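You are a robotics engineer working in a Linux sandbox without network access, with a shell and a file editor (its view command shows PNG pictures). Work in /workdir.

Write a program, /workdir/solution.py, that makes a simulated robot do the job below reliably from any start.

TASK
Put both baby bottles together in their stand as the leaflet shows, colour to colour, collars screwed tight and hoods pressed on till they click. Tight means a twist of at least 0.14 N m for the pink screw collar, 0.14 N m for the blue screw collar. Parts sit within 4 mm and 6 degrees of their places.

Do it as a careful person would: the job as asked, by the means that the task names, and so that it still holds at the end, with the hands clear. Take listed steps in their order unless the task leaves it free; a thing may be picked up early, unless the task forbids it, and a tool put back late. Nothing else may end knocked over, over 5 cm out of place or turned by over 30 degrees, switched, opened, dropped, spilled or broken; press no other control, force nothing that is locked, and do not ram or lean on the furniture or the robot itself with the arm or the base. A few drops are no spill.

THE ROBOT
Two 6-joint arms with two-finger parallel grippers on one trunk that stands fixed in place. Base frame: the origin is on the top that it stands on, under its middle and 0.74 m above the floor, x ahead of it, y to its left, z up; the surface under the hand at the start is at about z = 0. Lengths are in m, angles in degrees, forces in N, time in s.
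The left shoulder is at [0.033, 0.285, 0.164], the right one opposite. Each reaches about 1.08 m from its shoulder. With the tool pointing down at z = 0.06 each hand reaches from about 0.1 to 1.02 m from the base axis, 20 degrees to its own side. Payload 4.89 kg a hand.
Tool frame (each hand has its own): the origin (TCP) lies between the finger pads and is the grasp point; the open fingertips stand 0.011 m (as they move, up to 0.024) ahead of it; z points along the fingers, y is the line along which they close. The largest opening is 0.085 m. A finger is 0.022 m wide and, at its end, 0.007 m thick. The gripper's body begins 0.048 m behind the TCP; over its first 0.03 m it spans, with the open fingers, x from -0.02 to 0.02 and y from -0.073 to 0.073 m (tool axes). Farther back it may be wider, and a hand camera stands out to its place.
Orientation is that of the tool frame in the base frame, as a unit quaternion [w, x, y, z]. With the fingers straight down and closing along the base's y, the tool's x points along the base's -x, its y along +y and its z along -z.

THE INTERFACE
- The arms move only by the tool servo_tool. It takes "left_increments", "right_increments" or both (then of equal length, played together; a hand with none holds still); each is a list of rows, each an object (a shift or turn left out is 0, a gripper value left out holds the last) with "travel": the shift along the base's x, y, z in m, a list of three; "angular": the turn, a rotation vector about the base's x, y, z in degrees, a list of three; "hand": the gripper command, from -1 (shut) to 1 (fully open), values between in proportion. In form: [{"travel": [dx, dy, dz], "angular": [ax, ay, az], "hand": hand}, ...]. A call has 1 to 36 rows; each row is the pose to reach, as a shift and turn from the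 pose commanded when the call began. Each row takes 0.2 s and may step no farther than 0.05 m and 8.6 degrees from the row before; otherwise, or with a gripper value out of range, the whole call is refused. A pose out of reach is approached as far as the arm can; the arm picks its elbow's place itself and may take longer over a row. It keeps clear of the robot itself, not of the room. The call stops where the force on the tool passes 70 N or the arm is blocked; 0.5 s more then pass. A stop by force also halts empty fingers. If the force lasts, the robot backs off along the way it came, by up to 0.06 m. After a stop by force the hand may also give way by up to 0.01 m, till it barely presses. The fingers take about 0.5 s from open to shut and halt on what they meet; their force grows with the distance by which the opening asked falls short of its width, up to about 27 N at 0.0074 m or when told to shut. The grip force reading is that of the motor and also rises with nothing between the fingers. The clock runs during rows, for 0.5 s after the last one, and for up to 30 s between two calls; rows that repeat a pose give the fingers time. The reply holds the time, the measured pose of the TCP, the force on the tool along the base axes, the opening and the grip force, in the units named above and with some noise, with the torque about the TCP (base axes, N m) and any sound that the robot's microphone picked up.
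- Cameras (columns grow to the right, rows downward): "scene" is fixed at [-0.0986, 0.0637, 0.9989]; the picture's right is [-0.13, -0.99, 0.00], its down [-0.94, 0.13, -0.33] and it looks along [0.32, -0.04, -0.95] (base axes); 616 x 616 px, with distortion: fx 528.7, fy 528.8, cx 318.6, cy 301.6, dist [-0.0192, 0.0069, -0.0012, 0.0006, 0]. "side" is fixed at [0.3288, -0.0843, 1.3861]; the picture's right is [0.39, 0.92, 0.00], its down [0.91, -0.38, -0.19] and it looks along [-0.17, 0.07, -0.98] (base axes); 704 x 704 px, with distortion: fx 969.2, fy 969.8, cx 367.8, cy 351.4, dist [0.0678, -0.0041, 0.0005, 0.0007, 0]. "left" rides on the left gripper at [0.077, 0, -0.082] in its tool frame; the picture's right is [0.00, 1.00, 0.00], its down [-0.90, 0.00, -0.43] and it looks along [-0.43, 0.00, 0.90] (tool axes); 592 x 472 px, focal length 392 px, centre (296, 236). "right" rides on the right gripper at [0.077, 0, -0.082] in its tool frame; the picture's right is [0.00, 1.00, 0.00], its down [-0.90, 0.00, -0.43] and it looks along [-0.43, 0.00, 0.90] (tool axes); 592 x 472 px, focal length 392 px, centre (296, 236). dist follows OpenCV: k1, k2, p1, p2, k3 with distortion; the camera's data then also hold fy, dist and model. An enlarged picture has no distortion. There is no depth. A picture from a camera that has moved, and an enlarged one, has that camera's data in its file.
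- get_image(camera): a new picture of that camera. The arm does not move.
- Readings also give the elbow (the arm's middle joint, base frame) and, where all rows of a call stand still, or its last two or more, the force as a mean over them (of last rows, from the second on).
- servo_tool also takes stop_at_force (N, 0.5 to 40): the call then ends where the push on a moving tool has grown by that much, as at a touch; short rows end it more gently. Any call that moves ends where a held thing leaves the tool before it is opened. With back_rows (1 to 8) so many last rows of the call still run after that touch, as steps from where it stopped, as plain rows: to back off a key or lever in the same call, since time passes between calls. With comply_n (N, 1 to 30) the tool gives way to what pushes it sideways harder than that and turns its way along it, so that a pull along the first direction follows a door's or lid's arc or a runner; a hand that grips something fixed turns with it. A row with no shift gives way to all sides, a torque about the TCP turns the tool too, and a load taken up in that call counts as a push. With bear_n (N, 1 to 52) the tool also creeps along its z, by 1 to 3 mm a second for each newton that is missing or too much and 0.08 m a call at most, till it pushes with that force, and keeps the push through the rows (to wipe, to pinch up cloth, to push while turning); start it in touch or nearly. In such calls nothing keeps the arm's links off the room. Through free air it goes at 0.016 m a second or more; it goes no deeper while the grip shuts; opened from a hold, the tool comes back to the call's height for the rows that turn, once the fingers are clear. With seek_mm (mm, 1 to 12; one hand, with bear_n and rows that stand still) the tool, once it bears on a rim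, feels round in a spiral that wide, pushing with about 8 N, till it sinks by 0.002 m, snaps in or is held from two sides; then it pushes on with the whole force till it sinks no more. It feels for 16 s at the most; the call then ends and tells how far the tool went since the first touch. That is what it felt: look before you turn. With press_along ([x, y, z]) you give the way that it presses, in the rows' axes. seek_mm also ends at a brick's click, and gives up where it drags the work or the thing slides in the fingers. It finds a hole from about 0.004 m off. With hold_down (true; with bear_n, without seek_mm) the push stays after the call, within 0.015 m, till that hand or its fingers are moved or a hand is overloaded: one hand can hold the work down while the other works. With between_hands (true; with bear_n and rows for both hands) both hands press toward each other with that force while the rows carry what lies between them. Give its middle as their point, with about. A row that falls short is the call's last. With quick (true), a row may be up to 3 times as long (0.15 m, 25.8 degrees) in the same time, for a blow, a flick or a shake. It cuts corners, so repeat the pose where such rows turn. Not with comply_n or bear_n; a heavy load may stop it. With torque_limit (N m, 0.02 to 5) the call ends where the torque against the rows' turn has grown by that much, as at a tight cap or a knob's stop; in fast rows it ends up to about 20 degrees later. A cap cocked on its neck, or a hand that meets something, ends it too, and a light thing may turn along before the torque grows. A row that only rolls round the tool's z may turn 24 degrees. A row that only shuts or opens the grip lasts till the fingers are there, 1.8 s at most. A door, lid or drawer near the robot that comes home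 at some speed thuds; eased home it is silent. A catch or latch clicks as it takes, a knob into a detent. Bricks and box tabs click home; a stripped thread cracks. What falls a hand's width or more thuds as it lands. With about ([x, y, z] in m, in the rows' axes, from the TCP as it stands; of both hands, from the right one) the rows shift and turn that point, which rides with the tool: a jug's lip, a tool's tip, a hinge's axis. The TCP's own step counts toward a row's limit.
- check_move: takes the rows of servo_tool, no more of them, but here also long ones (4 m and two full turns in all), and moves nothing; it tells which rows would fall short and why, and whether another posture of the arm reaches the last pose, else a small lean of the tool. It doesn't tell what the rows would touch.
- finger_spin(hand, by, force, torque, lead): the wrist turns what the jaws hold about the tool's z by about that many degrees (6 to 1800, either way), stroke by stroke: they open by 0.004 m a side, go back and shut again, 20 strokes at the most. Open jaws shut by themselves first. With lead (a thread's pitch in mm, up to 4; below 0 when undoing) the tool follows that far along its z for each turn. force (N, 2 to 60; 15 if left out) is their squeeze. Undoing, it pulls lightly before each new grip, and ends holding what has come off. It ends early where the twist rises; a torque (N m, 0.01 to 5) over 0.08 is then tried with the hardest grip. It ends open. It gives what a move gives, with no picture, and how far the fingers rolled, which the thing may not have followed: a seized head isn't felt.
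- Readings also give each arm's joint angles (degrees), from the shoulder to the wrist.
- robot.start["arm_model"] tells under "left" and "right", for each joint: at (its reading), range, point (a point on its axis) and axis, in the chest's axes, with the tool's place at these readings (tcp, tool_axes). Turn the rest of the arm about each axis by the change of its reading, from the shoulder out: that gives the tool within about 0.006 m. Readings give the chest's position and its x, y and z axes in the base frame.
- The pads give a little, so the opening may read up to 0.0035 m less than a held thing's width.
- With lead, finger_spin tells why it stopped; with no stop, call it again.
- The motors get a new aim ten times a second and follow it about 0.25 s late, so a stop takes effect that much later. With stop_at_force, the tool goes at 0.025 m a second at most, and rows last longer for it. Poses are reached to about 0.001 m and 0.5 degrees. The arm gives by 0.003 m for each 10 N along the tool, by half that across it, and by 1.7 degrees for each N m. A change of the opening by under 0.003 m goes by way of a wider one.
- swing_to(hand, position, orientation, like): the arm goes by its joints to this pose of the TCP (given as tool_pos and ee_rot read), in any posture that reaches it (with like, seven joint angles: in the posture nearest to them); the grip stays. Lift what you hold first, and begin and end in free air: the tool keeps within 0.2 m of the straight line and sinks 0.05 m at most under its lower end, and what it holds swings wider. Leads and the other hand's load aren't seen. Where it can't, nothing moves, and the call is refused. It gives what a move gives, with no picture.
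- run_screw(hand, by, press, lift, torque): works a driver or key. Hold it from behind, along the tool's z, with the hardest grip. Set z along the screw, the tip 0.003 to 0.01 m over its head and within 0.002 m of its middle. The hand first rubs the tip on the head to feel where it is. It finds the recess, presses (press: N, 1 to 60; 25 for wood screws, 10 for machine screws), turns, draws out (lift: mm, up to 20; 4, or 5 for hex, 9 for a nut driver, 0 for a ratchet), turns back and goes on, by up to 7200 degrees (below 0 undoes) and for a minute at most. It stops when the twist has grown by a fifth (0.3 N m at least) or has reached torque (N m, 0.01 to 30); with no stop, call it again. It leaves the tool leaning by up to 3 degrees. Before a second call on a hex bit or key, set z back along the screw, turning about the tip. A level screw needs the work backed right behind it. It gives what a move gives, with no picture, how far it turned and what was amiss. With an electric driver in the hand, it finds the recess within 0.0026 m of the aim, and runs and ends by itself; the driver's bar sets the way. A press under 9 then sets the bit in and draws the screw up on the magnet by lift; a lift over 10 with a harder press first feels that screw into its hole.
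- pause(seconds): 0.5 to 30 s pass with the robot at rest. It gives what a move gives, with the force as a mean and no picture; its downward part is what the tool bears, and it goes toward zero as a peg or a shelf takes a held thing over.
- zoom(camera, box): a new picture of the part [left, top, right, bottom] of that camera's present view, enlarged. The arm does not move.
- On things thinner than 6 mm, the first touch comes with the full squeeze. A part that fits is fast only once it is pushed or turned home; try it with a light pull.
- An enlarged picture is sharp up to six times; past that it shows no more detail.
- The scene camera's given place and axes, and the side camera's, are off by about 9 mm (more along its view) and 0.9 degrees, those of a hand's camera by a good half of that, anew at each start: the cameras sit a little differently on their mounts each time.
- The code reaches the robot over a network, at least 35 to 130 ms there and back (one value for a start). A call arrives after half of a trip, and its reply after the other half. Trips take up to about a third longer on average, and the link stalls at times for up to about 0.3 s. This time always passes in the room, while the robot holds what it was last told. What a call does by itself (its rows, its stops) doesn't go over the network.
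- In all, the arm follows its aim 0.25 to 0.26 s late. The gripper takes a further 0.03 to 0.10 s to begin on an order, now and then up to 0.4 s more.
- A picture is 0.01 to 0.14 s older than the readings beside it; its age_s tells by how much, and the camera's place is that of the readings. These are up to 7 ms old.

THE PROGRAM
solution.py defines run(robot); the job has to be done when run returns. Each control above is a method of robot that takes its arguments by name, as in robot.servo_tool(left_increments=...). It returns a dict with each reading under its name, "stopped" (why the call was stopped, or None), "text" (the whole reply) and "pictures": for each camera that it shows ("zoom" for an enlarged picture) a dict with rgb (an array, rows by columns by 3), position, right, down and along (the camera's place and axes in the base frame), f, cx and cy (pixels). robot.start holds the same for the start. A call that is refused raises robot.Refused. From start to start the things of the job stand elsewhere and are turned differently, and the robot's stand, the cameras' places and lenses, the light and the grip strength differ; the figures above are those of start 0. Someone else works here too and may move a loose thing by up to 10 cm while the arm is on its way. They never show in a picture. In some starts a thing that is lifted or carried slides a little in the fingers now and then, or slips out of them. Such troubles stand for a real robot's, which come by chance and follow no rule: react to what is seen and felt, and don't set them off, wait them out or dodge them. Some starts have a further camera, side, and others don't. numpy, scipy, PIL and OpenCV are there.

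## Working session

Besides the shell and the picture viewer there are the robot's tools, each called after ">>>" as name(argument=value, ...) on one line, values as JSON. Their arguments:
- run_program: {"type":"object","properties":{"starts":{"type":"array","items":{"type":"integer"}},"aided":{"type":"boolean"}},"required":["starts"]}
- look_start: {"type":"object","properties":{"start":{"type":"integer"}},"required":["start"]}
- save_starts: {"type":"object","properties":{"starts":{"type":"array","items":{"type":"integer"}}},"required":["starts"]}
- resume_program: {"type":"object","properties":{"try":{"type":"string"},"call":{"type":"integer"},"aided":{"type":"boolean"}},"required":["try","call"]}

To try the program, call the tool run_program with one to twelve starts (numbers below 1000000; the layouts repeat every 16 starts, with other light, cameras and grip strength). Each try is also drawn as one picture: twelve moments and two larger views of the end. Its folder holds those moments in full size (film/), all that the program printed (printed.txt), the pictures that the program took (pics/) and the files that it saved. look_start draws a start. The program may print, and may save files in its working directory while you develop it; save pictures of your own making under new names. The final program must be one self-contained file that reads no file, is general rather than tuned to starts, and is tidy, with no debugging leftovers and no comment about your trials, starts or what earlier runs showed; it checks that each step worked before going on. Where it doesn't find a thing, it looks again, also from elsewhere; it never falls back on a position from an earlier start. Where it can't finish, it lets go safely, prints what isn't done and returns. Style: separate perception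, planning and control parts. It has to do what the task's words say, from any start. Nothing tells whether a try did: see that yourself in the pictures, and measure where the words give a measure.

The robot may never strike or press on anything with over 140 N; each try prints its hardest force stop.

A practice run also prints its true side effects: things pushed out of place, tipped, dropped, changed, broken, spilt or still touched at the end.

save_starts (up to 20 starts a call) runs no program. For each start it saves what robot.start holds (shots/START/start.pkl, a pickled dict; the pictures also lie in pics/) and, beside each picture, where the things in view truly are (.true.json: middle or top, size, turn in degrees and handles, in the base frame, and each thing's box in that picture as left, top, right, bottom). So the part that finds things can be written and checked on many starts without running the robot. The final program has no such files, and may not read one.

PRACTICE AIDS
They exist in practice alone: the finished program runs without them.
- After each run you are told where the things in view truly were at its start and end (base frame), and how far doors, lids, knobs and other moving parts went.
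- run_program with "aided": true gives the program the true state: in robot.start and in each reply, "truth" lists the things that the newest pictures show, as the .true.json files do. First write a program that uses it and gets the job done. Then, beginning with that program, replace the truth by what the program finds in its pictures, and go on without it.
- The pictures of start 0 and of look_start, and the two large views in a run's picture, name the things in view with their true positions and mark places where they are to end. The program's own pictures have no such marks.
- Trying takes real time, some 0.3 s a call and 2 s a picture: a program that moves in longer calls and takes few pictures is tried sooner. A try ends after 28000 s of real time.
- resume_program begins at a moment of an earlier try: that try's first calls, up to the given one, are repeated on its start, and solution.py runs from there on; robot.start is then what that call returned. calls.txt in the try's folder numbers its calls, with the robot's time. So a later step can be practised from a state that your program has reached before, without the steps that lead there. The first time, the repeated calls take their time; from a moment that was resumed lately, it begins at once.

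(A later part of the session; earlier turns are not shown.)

```bash
cd /workdir && ls && wc -l src/*.py && cat src/a_head.py src/b_kin.py src/b2_parts.py
```

```text
__pycache__
an_chk.py
build.sh
core.py
feas.py
feas2.py
geo.py
last.sh
mkcore.sh
mont.py
pics
runs
shots
solution.py
src
start0
truth.py
tw.py
view
xb.sh
   10 src/a_head.py
   85 src/b2_parts.py
  119 src/b_kin.py
   34 src/c_aided.py
  326 src/d_plan.py
   94 src/e_ctl.py
  219 src/f_job.py
   26 src/x1.py
   16 src/x2.py
   24 src/x3.py
   13 src/x4.py
   24 src/x5.py
   14 src/x6.py
   21 src/x7.py
   16 src/x8.py
   80 src/x_aid.py
   46 src/z_dev.py
 1167 total
"""Assemble two baby bottles in their stand: bottle, vent tube, teat, screw collar, hood."""
import itertools
from dataclasses import dataclass, field

import cv2
import numpy as np
from scipy import ndimage
from scipy.optimize import least_squares
from scipy.spatial.transform import Rotation

# ======================================================================================
# Geometry of the robot
# ======================================================================================
UP = np.array([0.0, 0.0, 1.0])
TOOL_DOWN = np.diag([-1.0, 1.0, -1.0])
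SIDES = ("left", "right")
MIRROR = {"left": np.array([1.0, 1.0, 1.0]), "right": np.array([1.0, -1.0, 1.0])}
SHOULDER = np.array([0.06, 0.42, 0.164])
UPPER_ARM, FOREARM, WRIST_ASIDE, WRIST_AHEAD, WRIST_TO_TCP = 0.425, 0.392, 0.134, 0.1, 0.242
JOINT_LOW = np.radians([-165, -90, 8, -60, 15, -170])
JOINT_HIGH = np.radians([165, 107, 160, 268, 165, 170])
MAX_OPENING = 0.085


def other(side):
    return SIDES[1 - SIDES.index(side)]


def turn(axis, angle):
    """Rotation matrices about one base axis (0, 1 or 2); angle in radians, of any shape."""
    angle = np.asarray(angle, float)
    i, j = (axis + 1) % 3, (axis + 2) % 3
    m = np.zeros(angle.shape + (3, 3))
    m[..., axis, axis] = 1
    m[..., i, i] = m[..., j, j] = np.cos(angle)
    m[..., j, i] = np.sin(angle)
    m[..., i, j] = -np.sin(angle)
    return m


def tool_rotation(yaw, lean=0.0):
    """Tool pointing down, turned by yaw; a positive lean tips the wrist away from its camera."""
    return turn(2, yaw) @ turn(1, lean) @ TOOL_DOWN


def rotation_vector(matrix):
    return Rotation.from_matrix(matrix).as_rotvec()


def forward(side, q):
    """Places of an arm's joints and its tool pose for joint angles q (..., 6)."""
    q = np.asarray(q, float)
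    pan = turn(2, -q[..., 0])
    ahead, aside = pan[..., :, 0], pan[..., :, 1]

    def link(angle):
        return np.sin(angle)[..., None] * ahead + np.cos(angle)[..., None] * UP

    pitch = q[..., 1] + q[..., 2] - q[..., 3]
    rot = pan @ turn(1, pitch) @ turn(0, q[..., 4] - np.pi / 2) @ turn(2, q[..., 5]) @ TOOL_DOWN
    elbow = SHOULDER + UPPER_ARM * link(q[..., 1])
    wrist = elbow + FOREARM * link(q[..., 1] + q[..., 2])
    bend = wrist - WRIST_ASIDE * aside
    hand = bend + WRIST_AHEAD * link(pitch + np.pi / 2)
    m = MIRROR[side]
    places = dict(shoulder=SHOULDER + 0 * aside, aside=aside, elbow=elbow, wrist=wrist, bend=bend,
                  hand=hand, tcp=hand + WRIST_TO_TCP * rot[..., :, 2])
    places = {name: value * m for name, value in places.items()}
    places["rot"] = rot * np.outer(m, m)
    return places


def inverse(side, position, rot):
    """Joint angles (elbow up, wrist unflipped) for tool poses; NaN where out of reach."""
    m = MIRROR[side]
    rot = rot * np.outer(m, m)
    hand = position * m - WRIST_TO_TCP * rot[..., :, 2] - SHOULDER
    with np.errstate(invalid="ignore"):
        radius = np.hypot(hand[..., 0], hand[..., 1])
        pan = -np.arctan2(hand[..., 1], hand[..., 0]) - np.arcsin(WRIST_ASIDE / radius)
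        local = turn(2, pan) @ rot @ TOOL_DOWN
        pitch = np.arctan2(local[..., 0, 2], local[..., 2, 2])
        roll = -np.arcsin(np.clip(local[..., 1, 2], -1, 1))
        spin = np.arctan2(local[..., 1, 0], local[..., 1, 1])
        out = np.sqrt(radius ** 2 - WRIST_ASIDE ** 2) - WRIST_AHEAD * np.cos(pitch)
        high = hand[..., 2] + WRIST_AHEAD * np.sin(pitch)
        elbow = np.arccos((out ** 2 + high ** 2 - UPPER_ARM ** 2 - FOREARM ** 2) / (2 * UPPER_ARM * FOREARM))
        lift = np.arctan2(out, high) - np.arctan2(FOREARM * np.sin(elbow), UPPER_ARM + FOREARM * np.cos(elbow))
        q = np.stack([pan, lift, elbow, lift + elbow - pitch, roll + np.pi / 2, spin], -1)
        within = np.all((q >= JOINT_LOW) & (q <= JOINT_HIGH), -1)
    return np.where(within[..., None], q, np.nan)


def arm_capsules(places):
    """The arm as capsules (start, end, radius); the first four are its base and upper arm."""
    s, a, e, w, b, h = (places[k] for k in ("shoulder", "aside", "elbow", "wrist", "bend", "hand"))
    z = places["rot"][..., :, 2]
    return [(s - 0.17 * UP, s, 0.066),
            (s, s - 0.158 * a, 0.063),
            (s - 0.138 * a, e - 0.138 * a, 0.054),
            (e - 0.158 * a, e - 0.015 * a, 0.062),
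            (e - 0.007 * a, w - 0.007 * a, 0.043),
            (w + 0.015 * a, b, 0.044),
            (b - 0.25 * (h - b), h, 0.044),
            (h - 0.025 * z, h + 0.14 * z, 0.041)]


def finger_reach(opening):
    """How far the fingertips stand ahead of the TCP at this opening."""
    return 0.024 - 0.013 * (opening / MAX_OPENING) ** 2.5


def gripper_spheres(opening):
    """Rows of x, y, z, radius in the tool frame that cover fingers, linkage and camera."""
    half, tip = opening / 2, finger_reach(opening)
    knuckle = 0.045 + 0.2 * opening
    spheres = [(0.0, 0.0, -0.075, 0.033), (0.06, 0.0, -0.105, 0.012), (0.089, 0.0, -0.098, 0.021),
               (-0.042, 0.0, -0.085, 0.019), (-0.042, 0.0, -0.11, 0.019)]
    for sy, sx in itertools.product((-1, 1), repeat=2):
        spheres += [(0.006 * sx, sy * (half + 0.004), tip - 0.005, 0.0055),
                    (0.005 * sx, sy * (half + 0.006), tip - 0.017, 0.008),
                    (0.005 * sx, sy * (half + 0.007), tip - 0.031, 0.009),
                    (0.007 * sx, sy * (half + 0.02), tip - 0.047, 0.012),
                    (0.007 * sx, sy * (half + 0.02 + knuckle) / 2, tip - 0.066, 0.014),
                    (0.007 * sx, sy * knuckle, -0.07, 0.014),
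                    (0.007 * sx, sy * 0.03, -0.07, 0.016)]
    return np.array(spheres)


# ======================================================================================
# The things of the job
# ======================================================================================
@dataclass(frozen=True)
class Shape:
    """A body of revolution; heights count from its foot."""
    bulk: tuple        # cylinders (radius, bottom, top) that contain it
    width: float       # what the fingers read when they hold it
    floor: float       # the fingers stay above this height
    bite: float        # how far from the fingertips its axis crosses the pads
    rests: float       # height of its foot where it waits
    seat: float        # height of its foot once it is put on
    engage: float      # how far it slides down over what is beneath it

    @property
    def height(self):
        return self.bulk[-1][2]

    @property
    def radius(self):
        return max(radius for radius, _, _ in self.bulk)


SHAPES = {
    "bottle": Shape(((0.029, 0.0, 0.106), (0.0235, 0.106, 0.122)), 0.058, 0.068, 0.016, 0.0, 0.010, 0.026),
    "vent": Shape(((0.004, 0.0, 0.062), (0.022, 0.062, 0.070), (0.009, 0.070, 0.084)),
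                  0.0166, 0.0715, 0.006, 0.016, 0.064, 0.068),
    "teat": Shape(((0.022, 0.0, 0.003), (0.018, 0.003, 0.024), (0.008, 0.024, 0.047)),
                  0.034, 0.0035, 0.006, 0.0, 0.134, 0.014),
    "collar": Shape(((0.028, 0.0, 0.026),), 0.056, 0.003, 0.010, 0.0, 0.127, 0.054),
    "hood": Shape(((0.0275, 0.0, 0.051),), 0.055, 0.004, 0.012, 0.0, 0.140, 0.041),
}
ORDER = ("bottle", "vent", "teat", "collar", "hood")
COLOURS = ("pink", "blue")
STAND_HALF = np.array([0.108, 0.05, 0.018])
STAND_TOP, WELL_SPACING = 0.036, 0.116
RACK_HALF = np.array([0.066, 0.036, 0.039])
LEAFLET_WIDTH, LEAFLET_DEPTH, LEAFLET_HEIGHT = 0.42, 0.193, 0.265


@dataclass(eq=False)
class Part:
    kind: str
    colour: str
    foot: np.ndarray
    axis: np.ndarray = field(default_factory=UP.copy)
    well: str = None

    @property
    def shape(self):
        return SHAPES[self.kind]

    @property
    def name(self):
        return f"{self.colour} {self.kind}"

    def solids(self):
        return [cylinder(self.foot + bottom * self.axis, radius, top - bottom, self.axis)
                for radius, bottom, top in self.shape.bulk]


@dataclass
class World:
    """Where things were last seen. Rack and leaflet are given as (x, y, yaw)."""
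    wells: dict = field(default_factory=dict)
    parts: list = field(default_factory=list)
    rack: np.ndarray = None
    leaflet: np.ndarray = None

    def stack(self, colour):
        return [part for part in self.parts if part.well == colour]

    def solids(self, without=()):
        solids = [solid for part in self.parts if part not in without for solid in part.solids()]
        if self.wells:
            pink, blue = (self.wells[colour] for colour in COLOURS)
            yaw = np.arctan2(*(blue - pink)[1::-1])
            solids.append(box((pink + blue) / 2 + STAND_HALF[2] * UP, STAND_HALF, turn(2, yaw)))
        if self.rack is not None:
            solids.append(box(np.array([*self.rack[:2], RACK_HALF[2] - 0.007]), RACK_HALF, turn(2, self.rack[2])))
        if self.leaflet is not None:
            solids.append(leaflet_solid(self.leaflet))
        return solids
```

```bash
cd /workdir && cat src/d_plan.py
```

```text
# ======================================================================================
# Planning: clearance and paths
# ======================================================================================
ROOM_FRONT, ROOM_LEFT = 0.65, 0.70
BODY_MARGIN = 0.016


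def segment_distance(points, start, end):
    along = end - start
    t = np.clip(np.sum((points - start) * along, -1) / np.sum(along * along, -1), 0, 1)
    return np.linalg.norm(points - start - t[..., None] * along, axis=-1)


def outside(excess):
    """Signed distance from how far a point lies beyond each pair of faces."""
    return np.linalg.norm(np.maximum(excess, 0), axis=-1) + np.minimum(excess.max(-1), 0)


def capsule(start, end, radius):
    start, end = np.asarray(start, float), np.asarray(end, float)
    return lambda p: segment_distance(p, start, end) - radius


def box(centre, half, rot=np.eye(3)):
    return lambda p: outside(np.abs((p - centre) @ rot) - half)


def cylinder(foot, radius, height, axis=UP):
    def distance(p):
        along = (p - foot) @ axis
        across = np.linalg.norm(p - foot - along[..., None] * axis, axis=-1)
        return outside(np.stack([across - radius, np.abs(along - height / 2) - height / 2], -1))
    return distance


def leaflet_solid(pose):
    """The leaning leaflet and all behind it; pose is the middle of its lower edge and its yaw."""
    slope = np.array([-LEAFLET_HEIGHT, 0.0, LEAFLET_DEPTH]) / np.hypot(LEAFLET_HEIGHT, LEAFLET_DEPTH)

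    def distance(p):
        local = (p - [*pose[:2], 0.0]) @ turn(2, pose[2])
        return np.maximum(local @ slope, outside(np.stack([
            -local[..., 0], np.abs(local[..., 1]) - LEAFLET_WIDTH / 2, local[..., 2] - LEAFLET_HEIGHT], -1)))
    return distance


MAST = [cylinder(np.zeros(3), 0.05, 0.09),
        box(np.array([-0.01, 0.0, 0.1]), np.array([0.095, 0.026, 0.011])),
        capsule((0.0, 0.0, 0.11), (-0.16, 0.0, 0.8), 0.02),
        capsule((-0.14, -0.03, 0.86), (-0.14, 0.03, 0.86), 0.07)]


SPHERES_PER_CAPSULE = (4, 9, 4, 10, 4, 4, 6)


class Body:
    """One arm in many postures q, covered by spheres from its shoulder to what it carries."""

    def __init__(self, side, q, opening=MAX_OPENING, load=None):
        self.side, self.shape = side, np.shape(q)[:-1]
        q = np.reshape(q, (-1, 6))
        self.valid = np.all(np.isfinite(q), -1)
        places = forward(side, q[self.valid])
        self.capsules = arm_capsules(places)
        centres, radii = [], []
        for (start, end, radius), count in zip(self.capsules[1:], SPHERES_PER_CAPSULE):
            t = np.linspace(0, 1, count)[:, None]
            centres.append(start[:, None] * (1 - t) + end[:, None] * t)
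            radii += [radius] * count
        hand = gripper_spheres(opening) if load is None else np.vstack([gripper_spheres(opening), load])
        centres.append(places["tcp"][:, None] + hand[:, :3] @ np.swapaxes(places["rot"], 1, 2))
        self.centres = np.concatenate(centres, 1)
        self.radii = np.concatenate([radii, hand[:, 3]])
        self.works_low = np.concatenate([np.zeros(len(radii), bool), hand[:, 2] > -0.02])

    def least(self, distances):
        gaps = np.full(len(self.valid), -1.0)
        gaps[self.valid] = (distances - self.radii).min(-1, initial=1.0)
        return gaps.reshape(self.shape)

    def gap_to_room(self, solids):
        """Least distance to walls, table, mast, the arm's own base and the given solids."""
        p = self.centres
        gap = np.minimum(ROOM_FRONT - p[..., 0], ROOM_LEFT - p[..., 1])
        gap = np.minimum(gap, np.where(self.works_low & (p[..., 2] > self.radii + 0.0005), 1.0, p[..., 2]))
        for solid in solids + MAST:
            gap = np.minimum(gap, solid(p))
        wrist = sum(SPHERES_PER_CAPSULE[:5])
        for start, end, radius in self.capsules[:3]:
            own = segment_distance(p[:, wrist:], start[:, None], end[:, None]) - radius
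            gap[:, wrist:] = np.minimum(gap[:, wrist:], own - BODY_MARGIN)
        return self.least(gap)

    def gap_to_arm(self, other_q):
        gaps = [solid(self.centres) for solid in arm_solids(other(self.side), other_q)]
        return self.least(np.min(gaps, 0) - BODY_MARGIN)


@dataclass
class Space:
    """What one arm has to keep clear of, and the shape of its hand meanwhile."""
    side: str
    solids: list
    other_q: np.ndarray
    opening: float = MAX_OPENING
    load: np.ndarray = None

    def clearance(self, q):
        body = Body(self.side, q, self.opening, self.load)
        return np.minimum(body.gap_to_room(self.solids), body.gap_to_arm(self.other_q))


def arm_solids(side, q):
    places = forward(side, q)

    def on_tool(start, end, radius):
        return capsule(places["tcp"] + places["rot"] @ start, places["tcp"] + places["rot"] @ end, radius)

    return [capsule(*c) for c in arm_capsules(places)] + [
        on_tool((0, -0.055, -0.06), (0, 0.055, -0.06), 0.028), on_tool((-0.035, 0, -0.1), (0.089, 0, -0.1), 0.026),
        on_tool((0, -0.048, -0.04), (0, -0.044, 0.005), 0.016), on_tool((0, 0.048, -0.04), (0, 0.044, 0.005), 0.016)]


JOINT_LEVER = np.array([0.7, 0.7, 0.6, 0.3, 0.25, 0.1])


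def joint_line(a, b, step=0.02):
    """Postures from a to b so close that nothing on the arm moves much over step between two."""
    count = int(np.ceil(np.linalg.norm((b - a) * JOINT_LEVER) / step)) + 1
    return np.linspace(a, b, max(count, 2))


def find_path(space, start, goal, margin=0.02, tries=400):
    """Waypoints in joint space from start to goal, or None."""
    ends = np.array([start, goal])
    end_gaps = space.clearance(ends)

    def free(a, b):
        line = joint_line(a, b)
        from_ends = np.linalg.norm((line[:, None] - ends) * JOINT_LEVER, axis=-1)
        needed = np.minimum(margin, (end_gaps - 0.002 + 0.15 * from_ends).min(-1))
        return bool(np.all(space.clearance(line) >= needed))

    if free(start, goal):
        return [start, goal]
    rng = np.random.default_rng(0)
    trees = [[[start]], [[goal]]]
    for attempt in range(tries):
        spread = np.array([0.5, 0.4, 0.4, 0.0, 0.1, 0.8]) * min(1.5, 0.3 + attempt / 60)
        via = start + rng.uniform() * (goal - start)
        noise = rng.normal(size=6) * spread
        noise[3] = noise[1] + noise[2] + 0.1 * rng.normal()
        via = np.clip(via + noise, JOINT_LOW, JOINT_HIGH)
        if space.clearance(via) < margin:
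            continue
        links = []
        for tree in trees:
            nearest = sorted(tree, key=lambda path: np.linalg.norm((path[-1] - via) * JOINT_LEVER))
            links.append(next((path for path in [tree[0]] + nearest[:2] if free(path[-1], via)), None))
            if links[-1]:
                tree.append(links[-1] + [via])
        if all(links):
            return shorten(links[0] + [via] + links[1][::-1], free)
    return None


def shorten(path, free):
    short = [path[0]]
    i = 0
    while i < len(path) - 1:
        i = next(j for j in range(len(path) - 1, i, -1) if j == i + 1 or free(path[i], path[j]))
        short.append(path[i])
    return short


# ======================================================================================
# Planning: grasps
# ======================================================================================
YAWS = np.radians(np.arange(-180, 180, 10))
LEANS = np.radians([0, 10, -10, 20, -20, 30, -30, 40, 50])
HOVER = 0.07
LEAST_GAP, GOOD_GAP = 0.003, 0.016
PARKS = [np.radians([pan, lift, elbow, lift + elbow, 90, pan])
         for pan, lift, elbow in ((-20, -15, 105), (10, -15, 90), (-80, -15, 75), (75, -25, 75))]


def upright_to(axis):
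    """The least rotation that takes the vertical to this axis."""
    return Rotation.align_vectors([axis], [UP])[0].as_matrix()


@dataclass
class Grip:
    """Foot and axis of a held part, in the tool frame."""
    foot: np.ndarray
    axis: np.ndarray

    @classmethod
    def planned(cls, shape, lean):
        axis = tool_rotation(0.0, lean).T @ UP
        touch = shape.floor + shape.bite * np.cos(lean) + 0.011 * abs(np.sin(lean))
        return cls((finger_reach(shape.width) - shape.bite) * UP - touch * axis, axis)

    def tool_pose(self, foot, yaw, axis=UP):
        """Where the tool is when the part stands at foot, for each turn about the part's axis."""
        rot = upright_to(axis) @ turn(2, yaw) @ upright_to(TOOL_DOWN @ self.axis).T @ TOOL_DOWN
        return foot - rot @ self.foot, rot

    def spheres(self, shape):
        rows = []
        for radius, bottom, top in shape.bulk:
            inset = min(0.6 * radius, (top - bottom) / 2)
            for height in np.linspace(bottom + inset, top - inset, 1 + round((top - bottom) / 0.025)):
                rows.append([*(self.foot + height * self.axis), 1.15 * radius])
        return np.array(rows)


@dataclass
class Move:
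    """A straight stroke of one hand at a turn about a part's axis, and where the other arm waits."""
    side: str
    grip: Grip
    yaw: float
    way_out: np.ndarray
    park: np.ndarray
    merit: float


def open_width(shape):
    return min(MAX_OPENING, shape.width + 0.022)


def lift_height(shape):
    return max(HOVER, shape.rests and RACK_HALF[2] * 2 - shape.rests + 0.025)


def best_strokes(side, grip, foot, axis, ways, length, opening, solids, parks):
    """Moves that reach a part at foot along one of the ways, the clearest for each way and park."""
    position, rot = grip.tool_pose(foot, YAWS, axis)
    moves = []
    for way in ways:
        way_out = np.broadcast_to(UP if way == "up" else -rot[:, :, 2], position.shape)
        q = inverse(side, position + np.linspace(0, length, 4)[:, None, None] * way_out, rot)
        body = Body(side, q, opening)
        room = body.gap_to_room(solids).min(0)
        if room.max() < LEAST_GAP:
            continue
        for rank, park in enumerate(parks):
            gap = np.minimum(room, body.gap_to_arm(park).min(0))
            comfort = 0.1 * np.minimum(gap, 0.04) - 0.0005 * np.abs(np.nan_to_num(q[0, :, 5]))
            merit = np.where(gap < LEAST_GAP, -np.inf, np.minimum(gap, GOOD_GAP) + comfort - 0.001 * min(rank, 1) - 0.0005 * rank)
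            i = np.argmax(merit)
            if np.isfinite(merit[i]):
                moves.append(Move(side, grip, YAWS[i], way_out[i], park, merit[i]))
    return sorted(moves, key=lambda move: -move.merit)


def plan_placing(world, side, part, grip, colour, joints):
    shape = part.shape
    solids = world.solids([part] + world.stack(colour))
    seat = world.wells[colour] + shape.seat * UP
    return best_strokes(side, grip, seat, UP, ["up"], shape.engage + 0.03, open_width(shape), solids,
                        [joints[other(side)]] + PARKS)


def plan_taking(world, part, colour, joints):
    """Ways to take a part so that the same grip can put it on its bottle, best first."""
    shape = part.shape
    solids = world.solids([part])
    ways = ["up"] if part.kind == "vent" else ["up", "back"]
    moves = []
    for side, lean in itertools.product(SIDES, LEANS):
        cost = 0.012 * lean ** 2 + 0.003 * abs(lean) + 0.002 * (part.foot[1] * MIRROR[side][1] < 0)
        if moves and max(move.merit for move in moves) > 1.25 * GOOD_GAP - cost:
            continue
        grip = Grip.planned(shape, lean)
        takes = best_strokes(side, grip, part.foot, part.axis, ways, lift_height(shape), open_width(shape), solids,
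                             [joints[other(side)]] + PARKS)
        puts = takes and plan_placing(world, side, part, grip, colour, joints)
        for take in takes[:3] if puts else []:
            take.merit = min(take.merit, puts[0].merit) - cost
            moves.append(take)
    return sorted(moves, key=lambda move: -move.merit)


@dataclass
class Screwing:
    """One hand holds the bottle from the side; the other turns from yaw `start` down to `end`."""
    holder: str
    position: np.ndarray
    rot: np.ndarray
    start: float
    end: float
    merit: float


SCREW_HEIGHT, SCREW_OPENING, HOLD_APPROACH = 0.144, 0.068, 0.06


def plan_screwing(world, colour):
    """Ways to hold a bottle while the other hand turns its collar, best first."""
    well = world.wells[colour]
    solids = world.solids(world.stack(colour))
    plans = []
    for holder in SIDES:
        q_turning = inverse(other(holder), well + SCREW_HEIGHT * UP, tool_rotation(YAWS))
        turning = Body(other(holder), q_turning, SCREW_OPENING)
        turning_room = turning.gap_to_room(solids)
        for lean, height in ((-60, 0.06), (-68, 0.07), (-50, 0.056), (80, 0.075), (88, 0.088), (72, 0.062)):
            rot = tool_rotation(YAWS, np.radians(lean))
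            position = well + height * UP - 0.003 * rot[:, :, 2]
            q = inverse(holder, position - np.linspace(0, HOLD_APPROACH, 3)[:, None, None] * rot[:, :, 2], rot)
            room = Body(holder, q, 0.08).gap_to_room(solids).min(0)
            for i in np.nonzero(room > 2 * LEAST_GAP)[0]:
                gaps = np.minimum(turning_room, turning.gap_to_arm(q[0, i]) + 0.008)
                for steps in (12, 9, 6):
                    window = (np.arange(len(YAWS))[:, None] + np.arange(steps + 1)) % len(YAWS)
                    smooth = np.all(np.abs(np.diff(q_turning[window, 5])) < 1, axis=1)
                    gap = np.where(smooth, gaps[window].min(1), -1)
                    j = np.argmax(np.minimum(gap, 0.03) + 0.1 * gaps[window].mean(1))
                    if gap[j] > 2 * LEAST_GAP:
                        merit = min(gap[j], room[i], GOOD_GAP) + 0.1 * min(room[i], 0.03) + 0.0004 * steps
                        plans.append(Screwing(holder, position[i], rot[i], YAWS[j] + np.radians(10 * steps), YAWS[j], merit))
    return sorted(plans, key=lambda plan: -plan.merit)
```

```bash
cd /workdir && cat src/e_ctl.py src/f_job.py src/c_aided.py src/z_dev.py
```

```text
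# ======================================================================================
# Control: one arm
# ======================================================================================
class Trouble(Exception):
    """A step did not work."""


def hand_command(opening):
    return float(np.clip(2 * opening / MAX_OPENING - 1, -1, 1))


class Arm:
    """Moves one hand. Rows count from the commanded pose, so that pose is tracked as `aim`."""

    def __init__(self, robot, side, readings):
        self.robot, self.side, self.readings = robot, side, readings
        self.offset = np.zeros(3)
        self.aim, self.aim_rot = self.position, self.rot

    def read(self, name):
        return np.array(self.readings[f"{self.side}_{name}"], float)

    @property
    def position(self):
        return self.read("tool_pos") + self.offset

    @property
    def rot(self):
        return Rotation.from_quat(np.roll(self.read("ee_rot"), -1)).as_matrix()

    @property
    def joints(self):
        return np.radians(np.delete(self.read("joint angles"), 2))

    @property
    def width(self):
        return float(self.read("gripper_width"))

    def row(self, position, rot):
        return {"travel": (position - self.aim).tolist(),
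                "angular": np.degrees(rotation_vector(rot @ self.aim_rot.T)).tolist()}

    def play(self, rows, **options):
        """Send rows and bring the aim up to date."""
        reply = self.robot.servo_tool(**{f"{self.side}_increments": rows}, **options)
        self.readings.update(reply)
        travel, angular = (np.array(rows[-1].get(key, (0, 0, 0)), float) for key in ("travel", "angular"))
        aim = self.aim + travel
        aim_rot = Rotation.from_rotvec(angular, degrees=True).as_matrix() @ self.aim_rot
        if "on the row's line" in (reply["stopped"] or "") and np.linalg.norm(travel) > 0.002:
            aim = self.aim + travel * (self.position - self.aim) @ travel / (travel @ travel)
        if np.linalg.norm(aim - self.position) > 0.004 or "the measured one" in (reply["stopped"] or ""):
            aim = self.position
        elif np.linalg.norm(travel) > 0.01 and not reply["stopped"]:
            aim += 0.25 * (self.position - aim)
        if reply["stopped"] or np.linalg.norm(rotation_vector(aim_rot @ self.rot.T)) > 0.003:
            aim_rot = self.rot
        self.aim, self.aim_rot = aim, aim_rot
        return reply

    def follow(self, path):
        """Follow waypoints in joint space; True if the hand got to the last one."""
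        fine = np.vstack([joint_line(a, b, 0.002) for a, b in zip(path, path[1:])])
        places = forward(self.side, fine)
        shift = np.linalg.norm(np.diff(places["tcp"], axis=0), axis=1)
        swing = Rotation.from_matrix(places["rot"][1:] @ np.swapaxes(places["rot"][:-1], 1, 2)).magnitude()
        sweep = np.abs(np.diff(fine[:, :3], axis=0)).max(1)
        progress = np.cumsum([0, *np.maximum.reduce([shift / 0.035, swing / 0.12, sweep / 0.13])])
        marks = np.linspace(0, progress[-1], int(progress[-1]) + 2)[1:]
        chosen = np.minimum(np.searchsorted(progress, marks), len(fine) - 1)
        for leg in np.array_split(chosen, int(np.ceil(len(chosen) / 24))):
            rows = [self.row(places["tcp"][i], places["rot"][i]) for i in leg]
            if self.play(rows + rows[-1:])["stopped"] or np.linalg.norm(self.position - places["tcp"][leg[-1]]) > 0.006:
                return False
        return True

    def line(self, position, rot=None, step=0.02, **options):
        """Go straight to a pose; the reply tells whether something stopped the hand."""
        goal = self.row(position, self.aim_rot if rot is None else rot)
        travel, angular = np.array(goal["travel"]), np.array(goal["angular"])
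        count = int(min(34, max(np.linalg.norm(travel) / step, np.linalg.norm(angular) / 7.0) + 1))
        rows = [{"travel": (travel * t).tolist(), "angular": (angular * t).tolist()}
                for t in np.arange(1, count + 1) / count]
        return self.play(rows + rows[-1:], **options)

    def fingers(self, opening):
        return self.play([{"hand": hand_command(opening)}] * 2)

    def rest(self, seconds=0.6):
        """Stand still, so that the readings hold a mean force."""
        self.readings.update(self.robot.pause(seconds=seconds))
        return self.read("mean force")


# ======================================================================================
# Control: the job
# ======================================================================================
TIGHT = 0.3
THREAD_PITCH = 0.004


class Job:
    def __init__(self, robot):
        self.readings = dict(robot.start)
        self.arms = {side: Arm(robot, side, self.readings) for side in SIDES}
        self.world = World()
        self.eyes = Eyes(robot, self.arms, self.world)
        self.loads = {}

    @property
    def joints(self):
        return {side: arm.joints for side, arm in self.arms.items()}

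    # ---- getting about

    def travel(self, side, goal, without=()):
        """Bring an arm to a posture by a clear path."""
        arm = self.arms[side]
        for margin in (0.025, 0.012, 0.006):
            if np.abs(goal - arm.joints).max() < 0.003:
                return
            part, load = self.loads.get(side, (None, None))
            space = Space(side, self.world.solids([part, *without]), self.arms[other(side)].joints, arm.width, load)
            path = find_path(space, arm.joints, goal, margin) if np.all(np.isfinite(goal)) else None
            if path and arm.follow(path):
                return
            if path and self.readings["stopped"]:
                raise Trouble(f"the {side} arm was stopped on its way: {self.readings['stopped']}")
        raise Trouble(f"no clear path for the {side} arm")

    def go(self, side, position, rot, without=()):
        self.travel(side, inverse(side, position, rot), without)

    def make_room(self, side, park):
        """Have the other arm wait where a move of this one needs it."""
        try:
            self.travel(other(side), park)
        except Trouble:
            if self.readings["stopped"]:
                raise
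            self.travel(side, PARKS[0])
            self.travel(other(side), park)

    # ---- looking round

    def survey(self):
        for arm in self.arms.values():
            arm.line(np.array([*arm.aim[:2], 0.37]), step=0.035)
        for side in SIDES:
            self.travel(side, PARKS[0])
        for side in SIDES:
            m = MIRROR[side]
            for x, y, yaw, lean in ((0.30, 0.12, 0, 10), (0.14, 0.16, 110, 10)):
                self.go(side, np.array([x, y, 0.33]) * m, tool_rotation(np.radians(yaw) * m[1], np.radians(lean)))
                self.eyes.survey(side)
            middle = np.mean(list(self.world.wells.values()), 0)
            for yaw in (80, -100):
                self.go(side, middle + [0.02, 0, 0.17], tool_rotation(np.radians(yaw) * m[1]))
                self.eyes.survey(side)
            self.travel(side, PARKS[0])

    # ---- one part

    def take(self, part, colour):
        """Grasp a part and lift it; returns the side that holds it and the grip."""
        shape = part.shape
        for _ in range(4):
            moves = plan_taking(self.world, part, colour, self.joints)
            if not moves:
                raise Trouble(f"no way to grasp the {part.name}")
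            move = moves[0]
            arm = self.arms[move.side]
            print("take", part.name, part.foot, move.side, np.degrees(move.yaw), move.grip.axis, move.way_out, move.merit)
            self.make_room(move.side, move.park)
            arm.fingers(open_width(shape))
            position, rot = move.grip.tool_pose(part.foot, move.yaw, part.axis)
            self.go(move.side, position + HOVER * move.way_out, rot)
            before = part.foot.copy()
            self.eyes.locate(move.side, part)
            if np.linalg.norm(part.foot - before) < 0.008:
                break
        else:
            raise Trouble(f"the {part.name} does not stay in place")
        position, rot = move.grip.tool_pose(part.foot, move.yaw, part.axis)
        arm.line(position + 0.045 * move.way_out, rot)
        if arm.line(position, rot, step=0.005, stop_at_force=5)["stopped"]:
            arm.line(position + HOVER * move.way_out)
            raise Trouble(f"the fingers met something on their way to the {part.name}")
        arm.fingers(0.0)
        if abs(arm.width - shape.width) > 0.004:
            width = arm.width
            arm.fingers(open_width(shape))
            arm.line(position + HOVER * move.way_out)
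            raise Trouble(f"the fingers closed to {width:.3f} m on the {part.name}")
        self.loads[move.side] = part, move.grip.spheres(shape)
        arm.line(position + 0.01 * UP)
        arm.line(position + 0.01 * UP + lift_height(shape) * move.way_out)
        self.check_held(arm, part)
        return move.side, self.eyes.in_hand(move.side, part, move.grip)

    def check_held(self, arm, part):
        if abs(arm.width - part.shape.width) > 0.006:
            raise Trouble(f"the {part.name} slipped out of the fingers")

    def put(self, side, part, grip, colour):
        arm, shape = self.arms[side], part.shape
        moves = plan_placing(self.world, side, part, grip, colour, self.joints)
        if not moves:
            raise Trouble(f"no way to put the {part.name} on")
        move = moves[0]
        self.make_room(side, move.park)
        above = (shape.engage + 0.035) * UP
        position, rot = grip.tool_pose(self.world.wells[colour] + shape.seat * UP, move.yaw)
        self.go(side, position + above, rot)
        self.check_held(arm, part)
        grip = self.eyes.in_hand(side, part, grip)
        centre = self.eyes.target(side, colour)
        position, rot = grip.tool_pose(centre + shape.seat * UP, move.yaw)
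        arm.line(position + (shape.engage + 0.01) * UP, rot)
        reply = arm.line(position - 0.006 * UP, rot, step=0.004, stop_at_force=4)
        print("put", part.name, "off by", arm.position - position, reply.get("heard"), reply["stopped"])
        self.check_held(arm, part)
        if arm.position[2] - position[2] > 0.003:
            raise Trouble(f"the {part.name} did not go home")
        arm.fingers(open_width(shape))
        del self.loads[side]
        part.foot, part.axis, part.well = centre + shape.seat * UP, UP.copy(), colour
        arm.line(arm.aim + HOVER * UP)
        self.eyes.locate(side, part)

    def fit(self, kind, colour):
        loose = [p for p in self.world.parts if p.kind == kind and p.well is None and p.colour not in set(COLOURS) - {colour}]
        part = max(loose, key=lambda p: -np.linalg.norm(p.foot - self.world.wells[colour]))
        side, grip = self.take(part, colour)
        self.put(side, part, grip, colour)

    # ---- screwing

    def tighten(self, colour):
        plans = plan_screwing(self.world, colour)
        if not plans:
            raise Trouble(f"no way to hold the {colour} bottle")
        plan = plans[0]
        print("screw", colour, plan.holder, plan.position, plan.rot[:, 2], np.degrees([plan.start, plan.end]), plan.merit)
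        holder, turner = self.arms[plan.holder], self.arms[other(plan.holder)]
        stack = self.world.stack(colour)
        at = self.world.wells[colour] + SCREW_HEIGHT * UP
        self.make_room(holder.side, PARKS[0])
        holder.fingers(0.08)
        self.go(holder.side, plan.position - HOLD_APPROACH * plan.rot[:, 2], plan.rot)
        self.eyes.target(holder.side, colour)
        holder.line(plan.position, step=0.005, stop_at_force=5)
        holder.fingers(0.0)
        print("hold", holder.width, holder.rest())
        turner.fingers(0.076)
        self.go(turner.side, at + HOVER * UP, tool_rotation(plan.start))
        self.eyes.locate(turner.side, stack[-1])
        at = np.array([*stack[-1].foot[:2], SCREW_HEIGHT])
        turner.line(at, step=0.005, stop_at_force=5)
        turned = 0.0
        while turned < 8 * np.pi:
            turner.fingers(0.0)
            angle, stopped = self.roll(turner, plan.start - plan.end, 10, 0.12)
            turned += angle
            print("stroke", np.degrees(turned), turner.read("torque"), turner.read("wrist_force"), stopped)
            if stopped:
                for _ in range(8):
                    twist = self.twist(turner)
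                    print("   twist", twist)
                    if twist > TIGHT or angle > plan.start - plan.end + 0.05:
                        break
                    angle += self.roll(turner, np.radians(4), 2, None)[0]
                if twist > TIGHT:
                    break
            turner.fingers(SCREW_OPENING)
            self.roll(turner, -angle, 22, None, at)
        turner.fingers(0.076)
        turner.line(at + HOVER * UP)
        self.eyes.locate(turner.side, stack[-1])
        self.travel(turner.side, PARKS[1])
        holder.fingers(0.08)
        holder.line(plan.position - HOLD_APPROACH * plan.rot[:, 2])

    def twist(self, arm):
        values = [arm.read("torque")[2]]
        for _ in range(2):
            arm.rest(0.5)
            values.append(arm.read("torque")[2])
        print("   ", values)
        return np.mean(values)

    def roll(self, arm, angle, degrees_per_row, limit, to=None):
        """Turn the tool clockwise, following the thread down or going to a given place."""
        travel = -THREAD_PITCH * angle / (2 * np.pi) * UP if to is None else to - arm.aim
        count = int(abs(np.degrees(angle)) / degrees_per_row) + 1
        before = arm.rot
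        rows = [{"travel": (travel * t).tolist(), "angular": [0.0, 0.0, -np.degrees(angle) * t]}
                for t in np.arange(1, count + 1) / count]
        reply = arm.play(rows, **({"torque_limit": limit} if limit else {}))
        return -rotation_vector(arm.rot @ before.T)[2], reply["stopped"]

    def run(self):
        self.survey()
        for kind in ORDER:
            for colour in COLOURS:
                self.fit(kind, colour)
            if kind == "collar":
                for colour in COLOURS:
                    self.tighten(colour)
        for side in SIDES:
            self.travel(side, PARKS[0])


class Eyes:
    def __init__(s,robot,arms,world): s.r,s.arms,s.W=robot,arms,world; s.last=None
    def shoot(s,side,tag):
        key=(side,tuple(s.arms[side].position),s.arms[side].width)
        if key!=s.last: s.r.tag=tag; s.r.get_image(camera=side)
        s.last=key
    def sync(s):
        W=s.W
        for t in s.r.truth:
            n=t['name']; c=np.array(t['centre'],float); y=np.radians(t['yaw'])
            if n=='bottle stand':
                d=np.array([np.cos(y),np.sin(y),0])*0.058; c[2]=0; W.wells={'pink':c-d,'blue':c+d}
            elif n=='leaflet':
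                y+=np.pi/2; W.leaflet=np.array([c[0]-0.0965*np.cos(y),c[1]-0.0965*np.sin(y),y])
            elif n=='draining rack': W.rack=np.array([c[0],c[1],y])
        ts=[(i,t) for i,t in enumerate(s.r.truth) if _kind(t['name'])]
        for i,t in ts:
            k=_kind(t['name']); foot=np.array(t['centre'])-SHAPES[k].height/2*UP
            p=next((p for p in W.parts if p.i==i),None)
            if p is None: p=Part(k,t['name'].split()[0] if k!='teat' else 'yellow',foot); p.i=i; W.parts.append(p)
            p.foot=foot; p.tilt=t['tilt']
    def survey(s,side): s.shoot(side,'survey'); s.sync()
    def locate(s,side,part):
        s.shoot(side,('locate',part.name,part.well)); s.sync(); print('   located',part.name,part.foot,part.tilt)
    def in_hand(s,side,part,grip):
        s.shoot(side,('hand',part.name,grip.foot,grip.axis)); s.sync(); a=s.arms[side]
        c=a.rot.T@(part.foot+part.shape.height/2*UP-a.position); foot=c-grip.axis*part.shape.height/2
        print('   in hand',part.name,np.round((foot-grip.foot)*1000,1),'tilt',part.tilt,'w',a.width)
        return Grip(foot,grip.axis)
    def target(s,side,colour):
        s.shoot(side,('target',colour)); s.sync(); st=s.W.stack(colour)
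        return np.array([*st[-1].foot[:2],0]) if st else s.W.wells[colour]


import builtins,pickle,re,traceback,time as _time
np.set_printoptions(precision=4,suppress=True,linewidth=200)
_log=open('log.txt','w')
_now=[0.0]
def print(*a): builtins.print(f'{_now[0]:6.1f}',*a,file=_log,flush=True)
def _kind(n): return next((v for a,v in {'baby':'bottle','vent':'vent','teat':'teat','collar':'collar','hood':'hood'}.items() if a in n),None)
class Spy:
    """dev: records calls, notes things that jump"""
    def __init__(s,robot): s.r=robot; s.start=robot.start; s.pics=[]; s.truth=list(robot.start.get('truth',[])); s.rd=dict(robot.start); s.n=0; s.tag=None
    def __getattr__(s,name):
        if name=='Refused': return s.r.Refused
        f=getattr(s.r,name)
        def g(**k):
            r=f(**k); s.n+=1
            if 't' in r: _now[0]=r['t']; s.rd.update(r)
            extra=[l for l in r['text'].split('\n') if not l.startswith(('left_','right_','chest','t:','left joints','right joints'))]
            if name in('servo_tool','pause') and any(extra) and not all('as much as was asked' in l for l in extra): print('  #',s.n,' / '.join(extra)[:230])
            if 'truth' in r:
                s.merge(r['truth'])
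            if r['pictures']:
                s.pics.append(dict(n=s.n,tag=s.tag,cam=k.get('camera'),meta={c:{a:b for a,b in p.items() if a!='rgb'} for c,p in r['pictures'].items()},truth=[dict(t) for t in s.truth],rd={a:b for a,b in s.rd.items() if a.startswith(('left_','right_'))}))
                pickle.dump(s.pics,open('pics.pkl','wb'))
            return r
        return g
    def merge(s,T):
        free=list(range(len(s.truth)))
        pairs=sorted((np.linalg.norm(np.subtract(t['centre'],s.truth[i]['centre'])),j,i) for j,t in enumerate(T) for i in free if s.truth[i]['name']==t['name'])
        done=set()
        for d,j,i in pairs:
            if j in done or i not in free: continue
            t=T[j]
            twins=sum(o['name']==t['name'] for o in s.truth)
            if d>0.03 and twins<2 and _kind(t['name']) in('vent','teat'): continue
            near=min(np.linalg.norm(np.subtract(s.truth[i]['centre'],s.rd[h+'_tool_pos'])) for h in SIDES); near2=min(np.linalg.norm(np.subtract(t['centre'],s.rd[h+'_tool_pos'])) for h in SIDES)
            if d>0.004 and near2>0.075: print('  JUMP',s.n,t['name'],s.truth[i]['centre'],'->',t['centre'],'tilt',t['tilt'],'hand dist %.2f'%near)
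            s.truth[i]=t; done.add(j); free.remove(i)
        s.truth+= [t for j,t in enumerate(T) if j not in done]
def run(robot):
    spy=Spy(robot); t0=_time.time()
    try: Job(spy).run()
    except Exception as e:
        print('FAILED',traceback.format_exc()[-600:]); builtins.print('FAILED',repr(e)[:200])
        for c in ('scene','side','left','right'):
            try: spy.tag='fail'; spy.get_image(camera=c)
            except Exception: pass
    print('real',_time.time()-t0,'cpu',_time.process_time())
```

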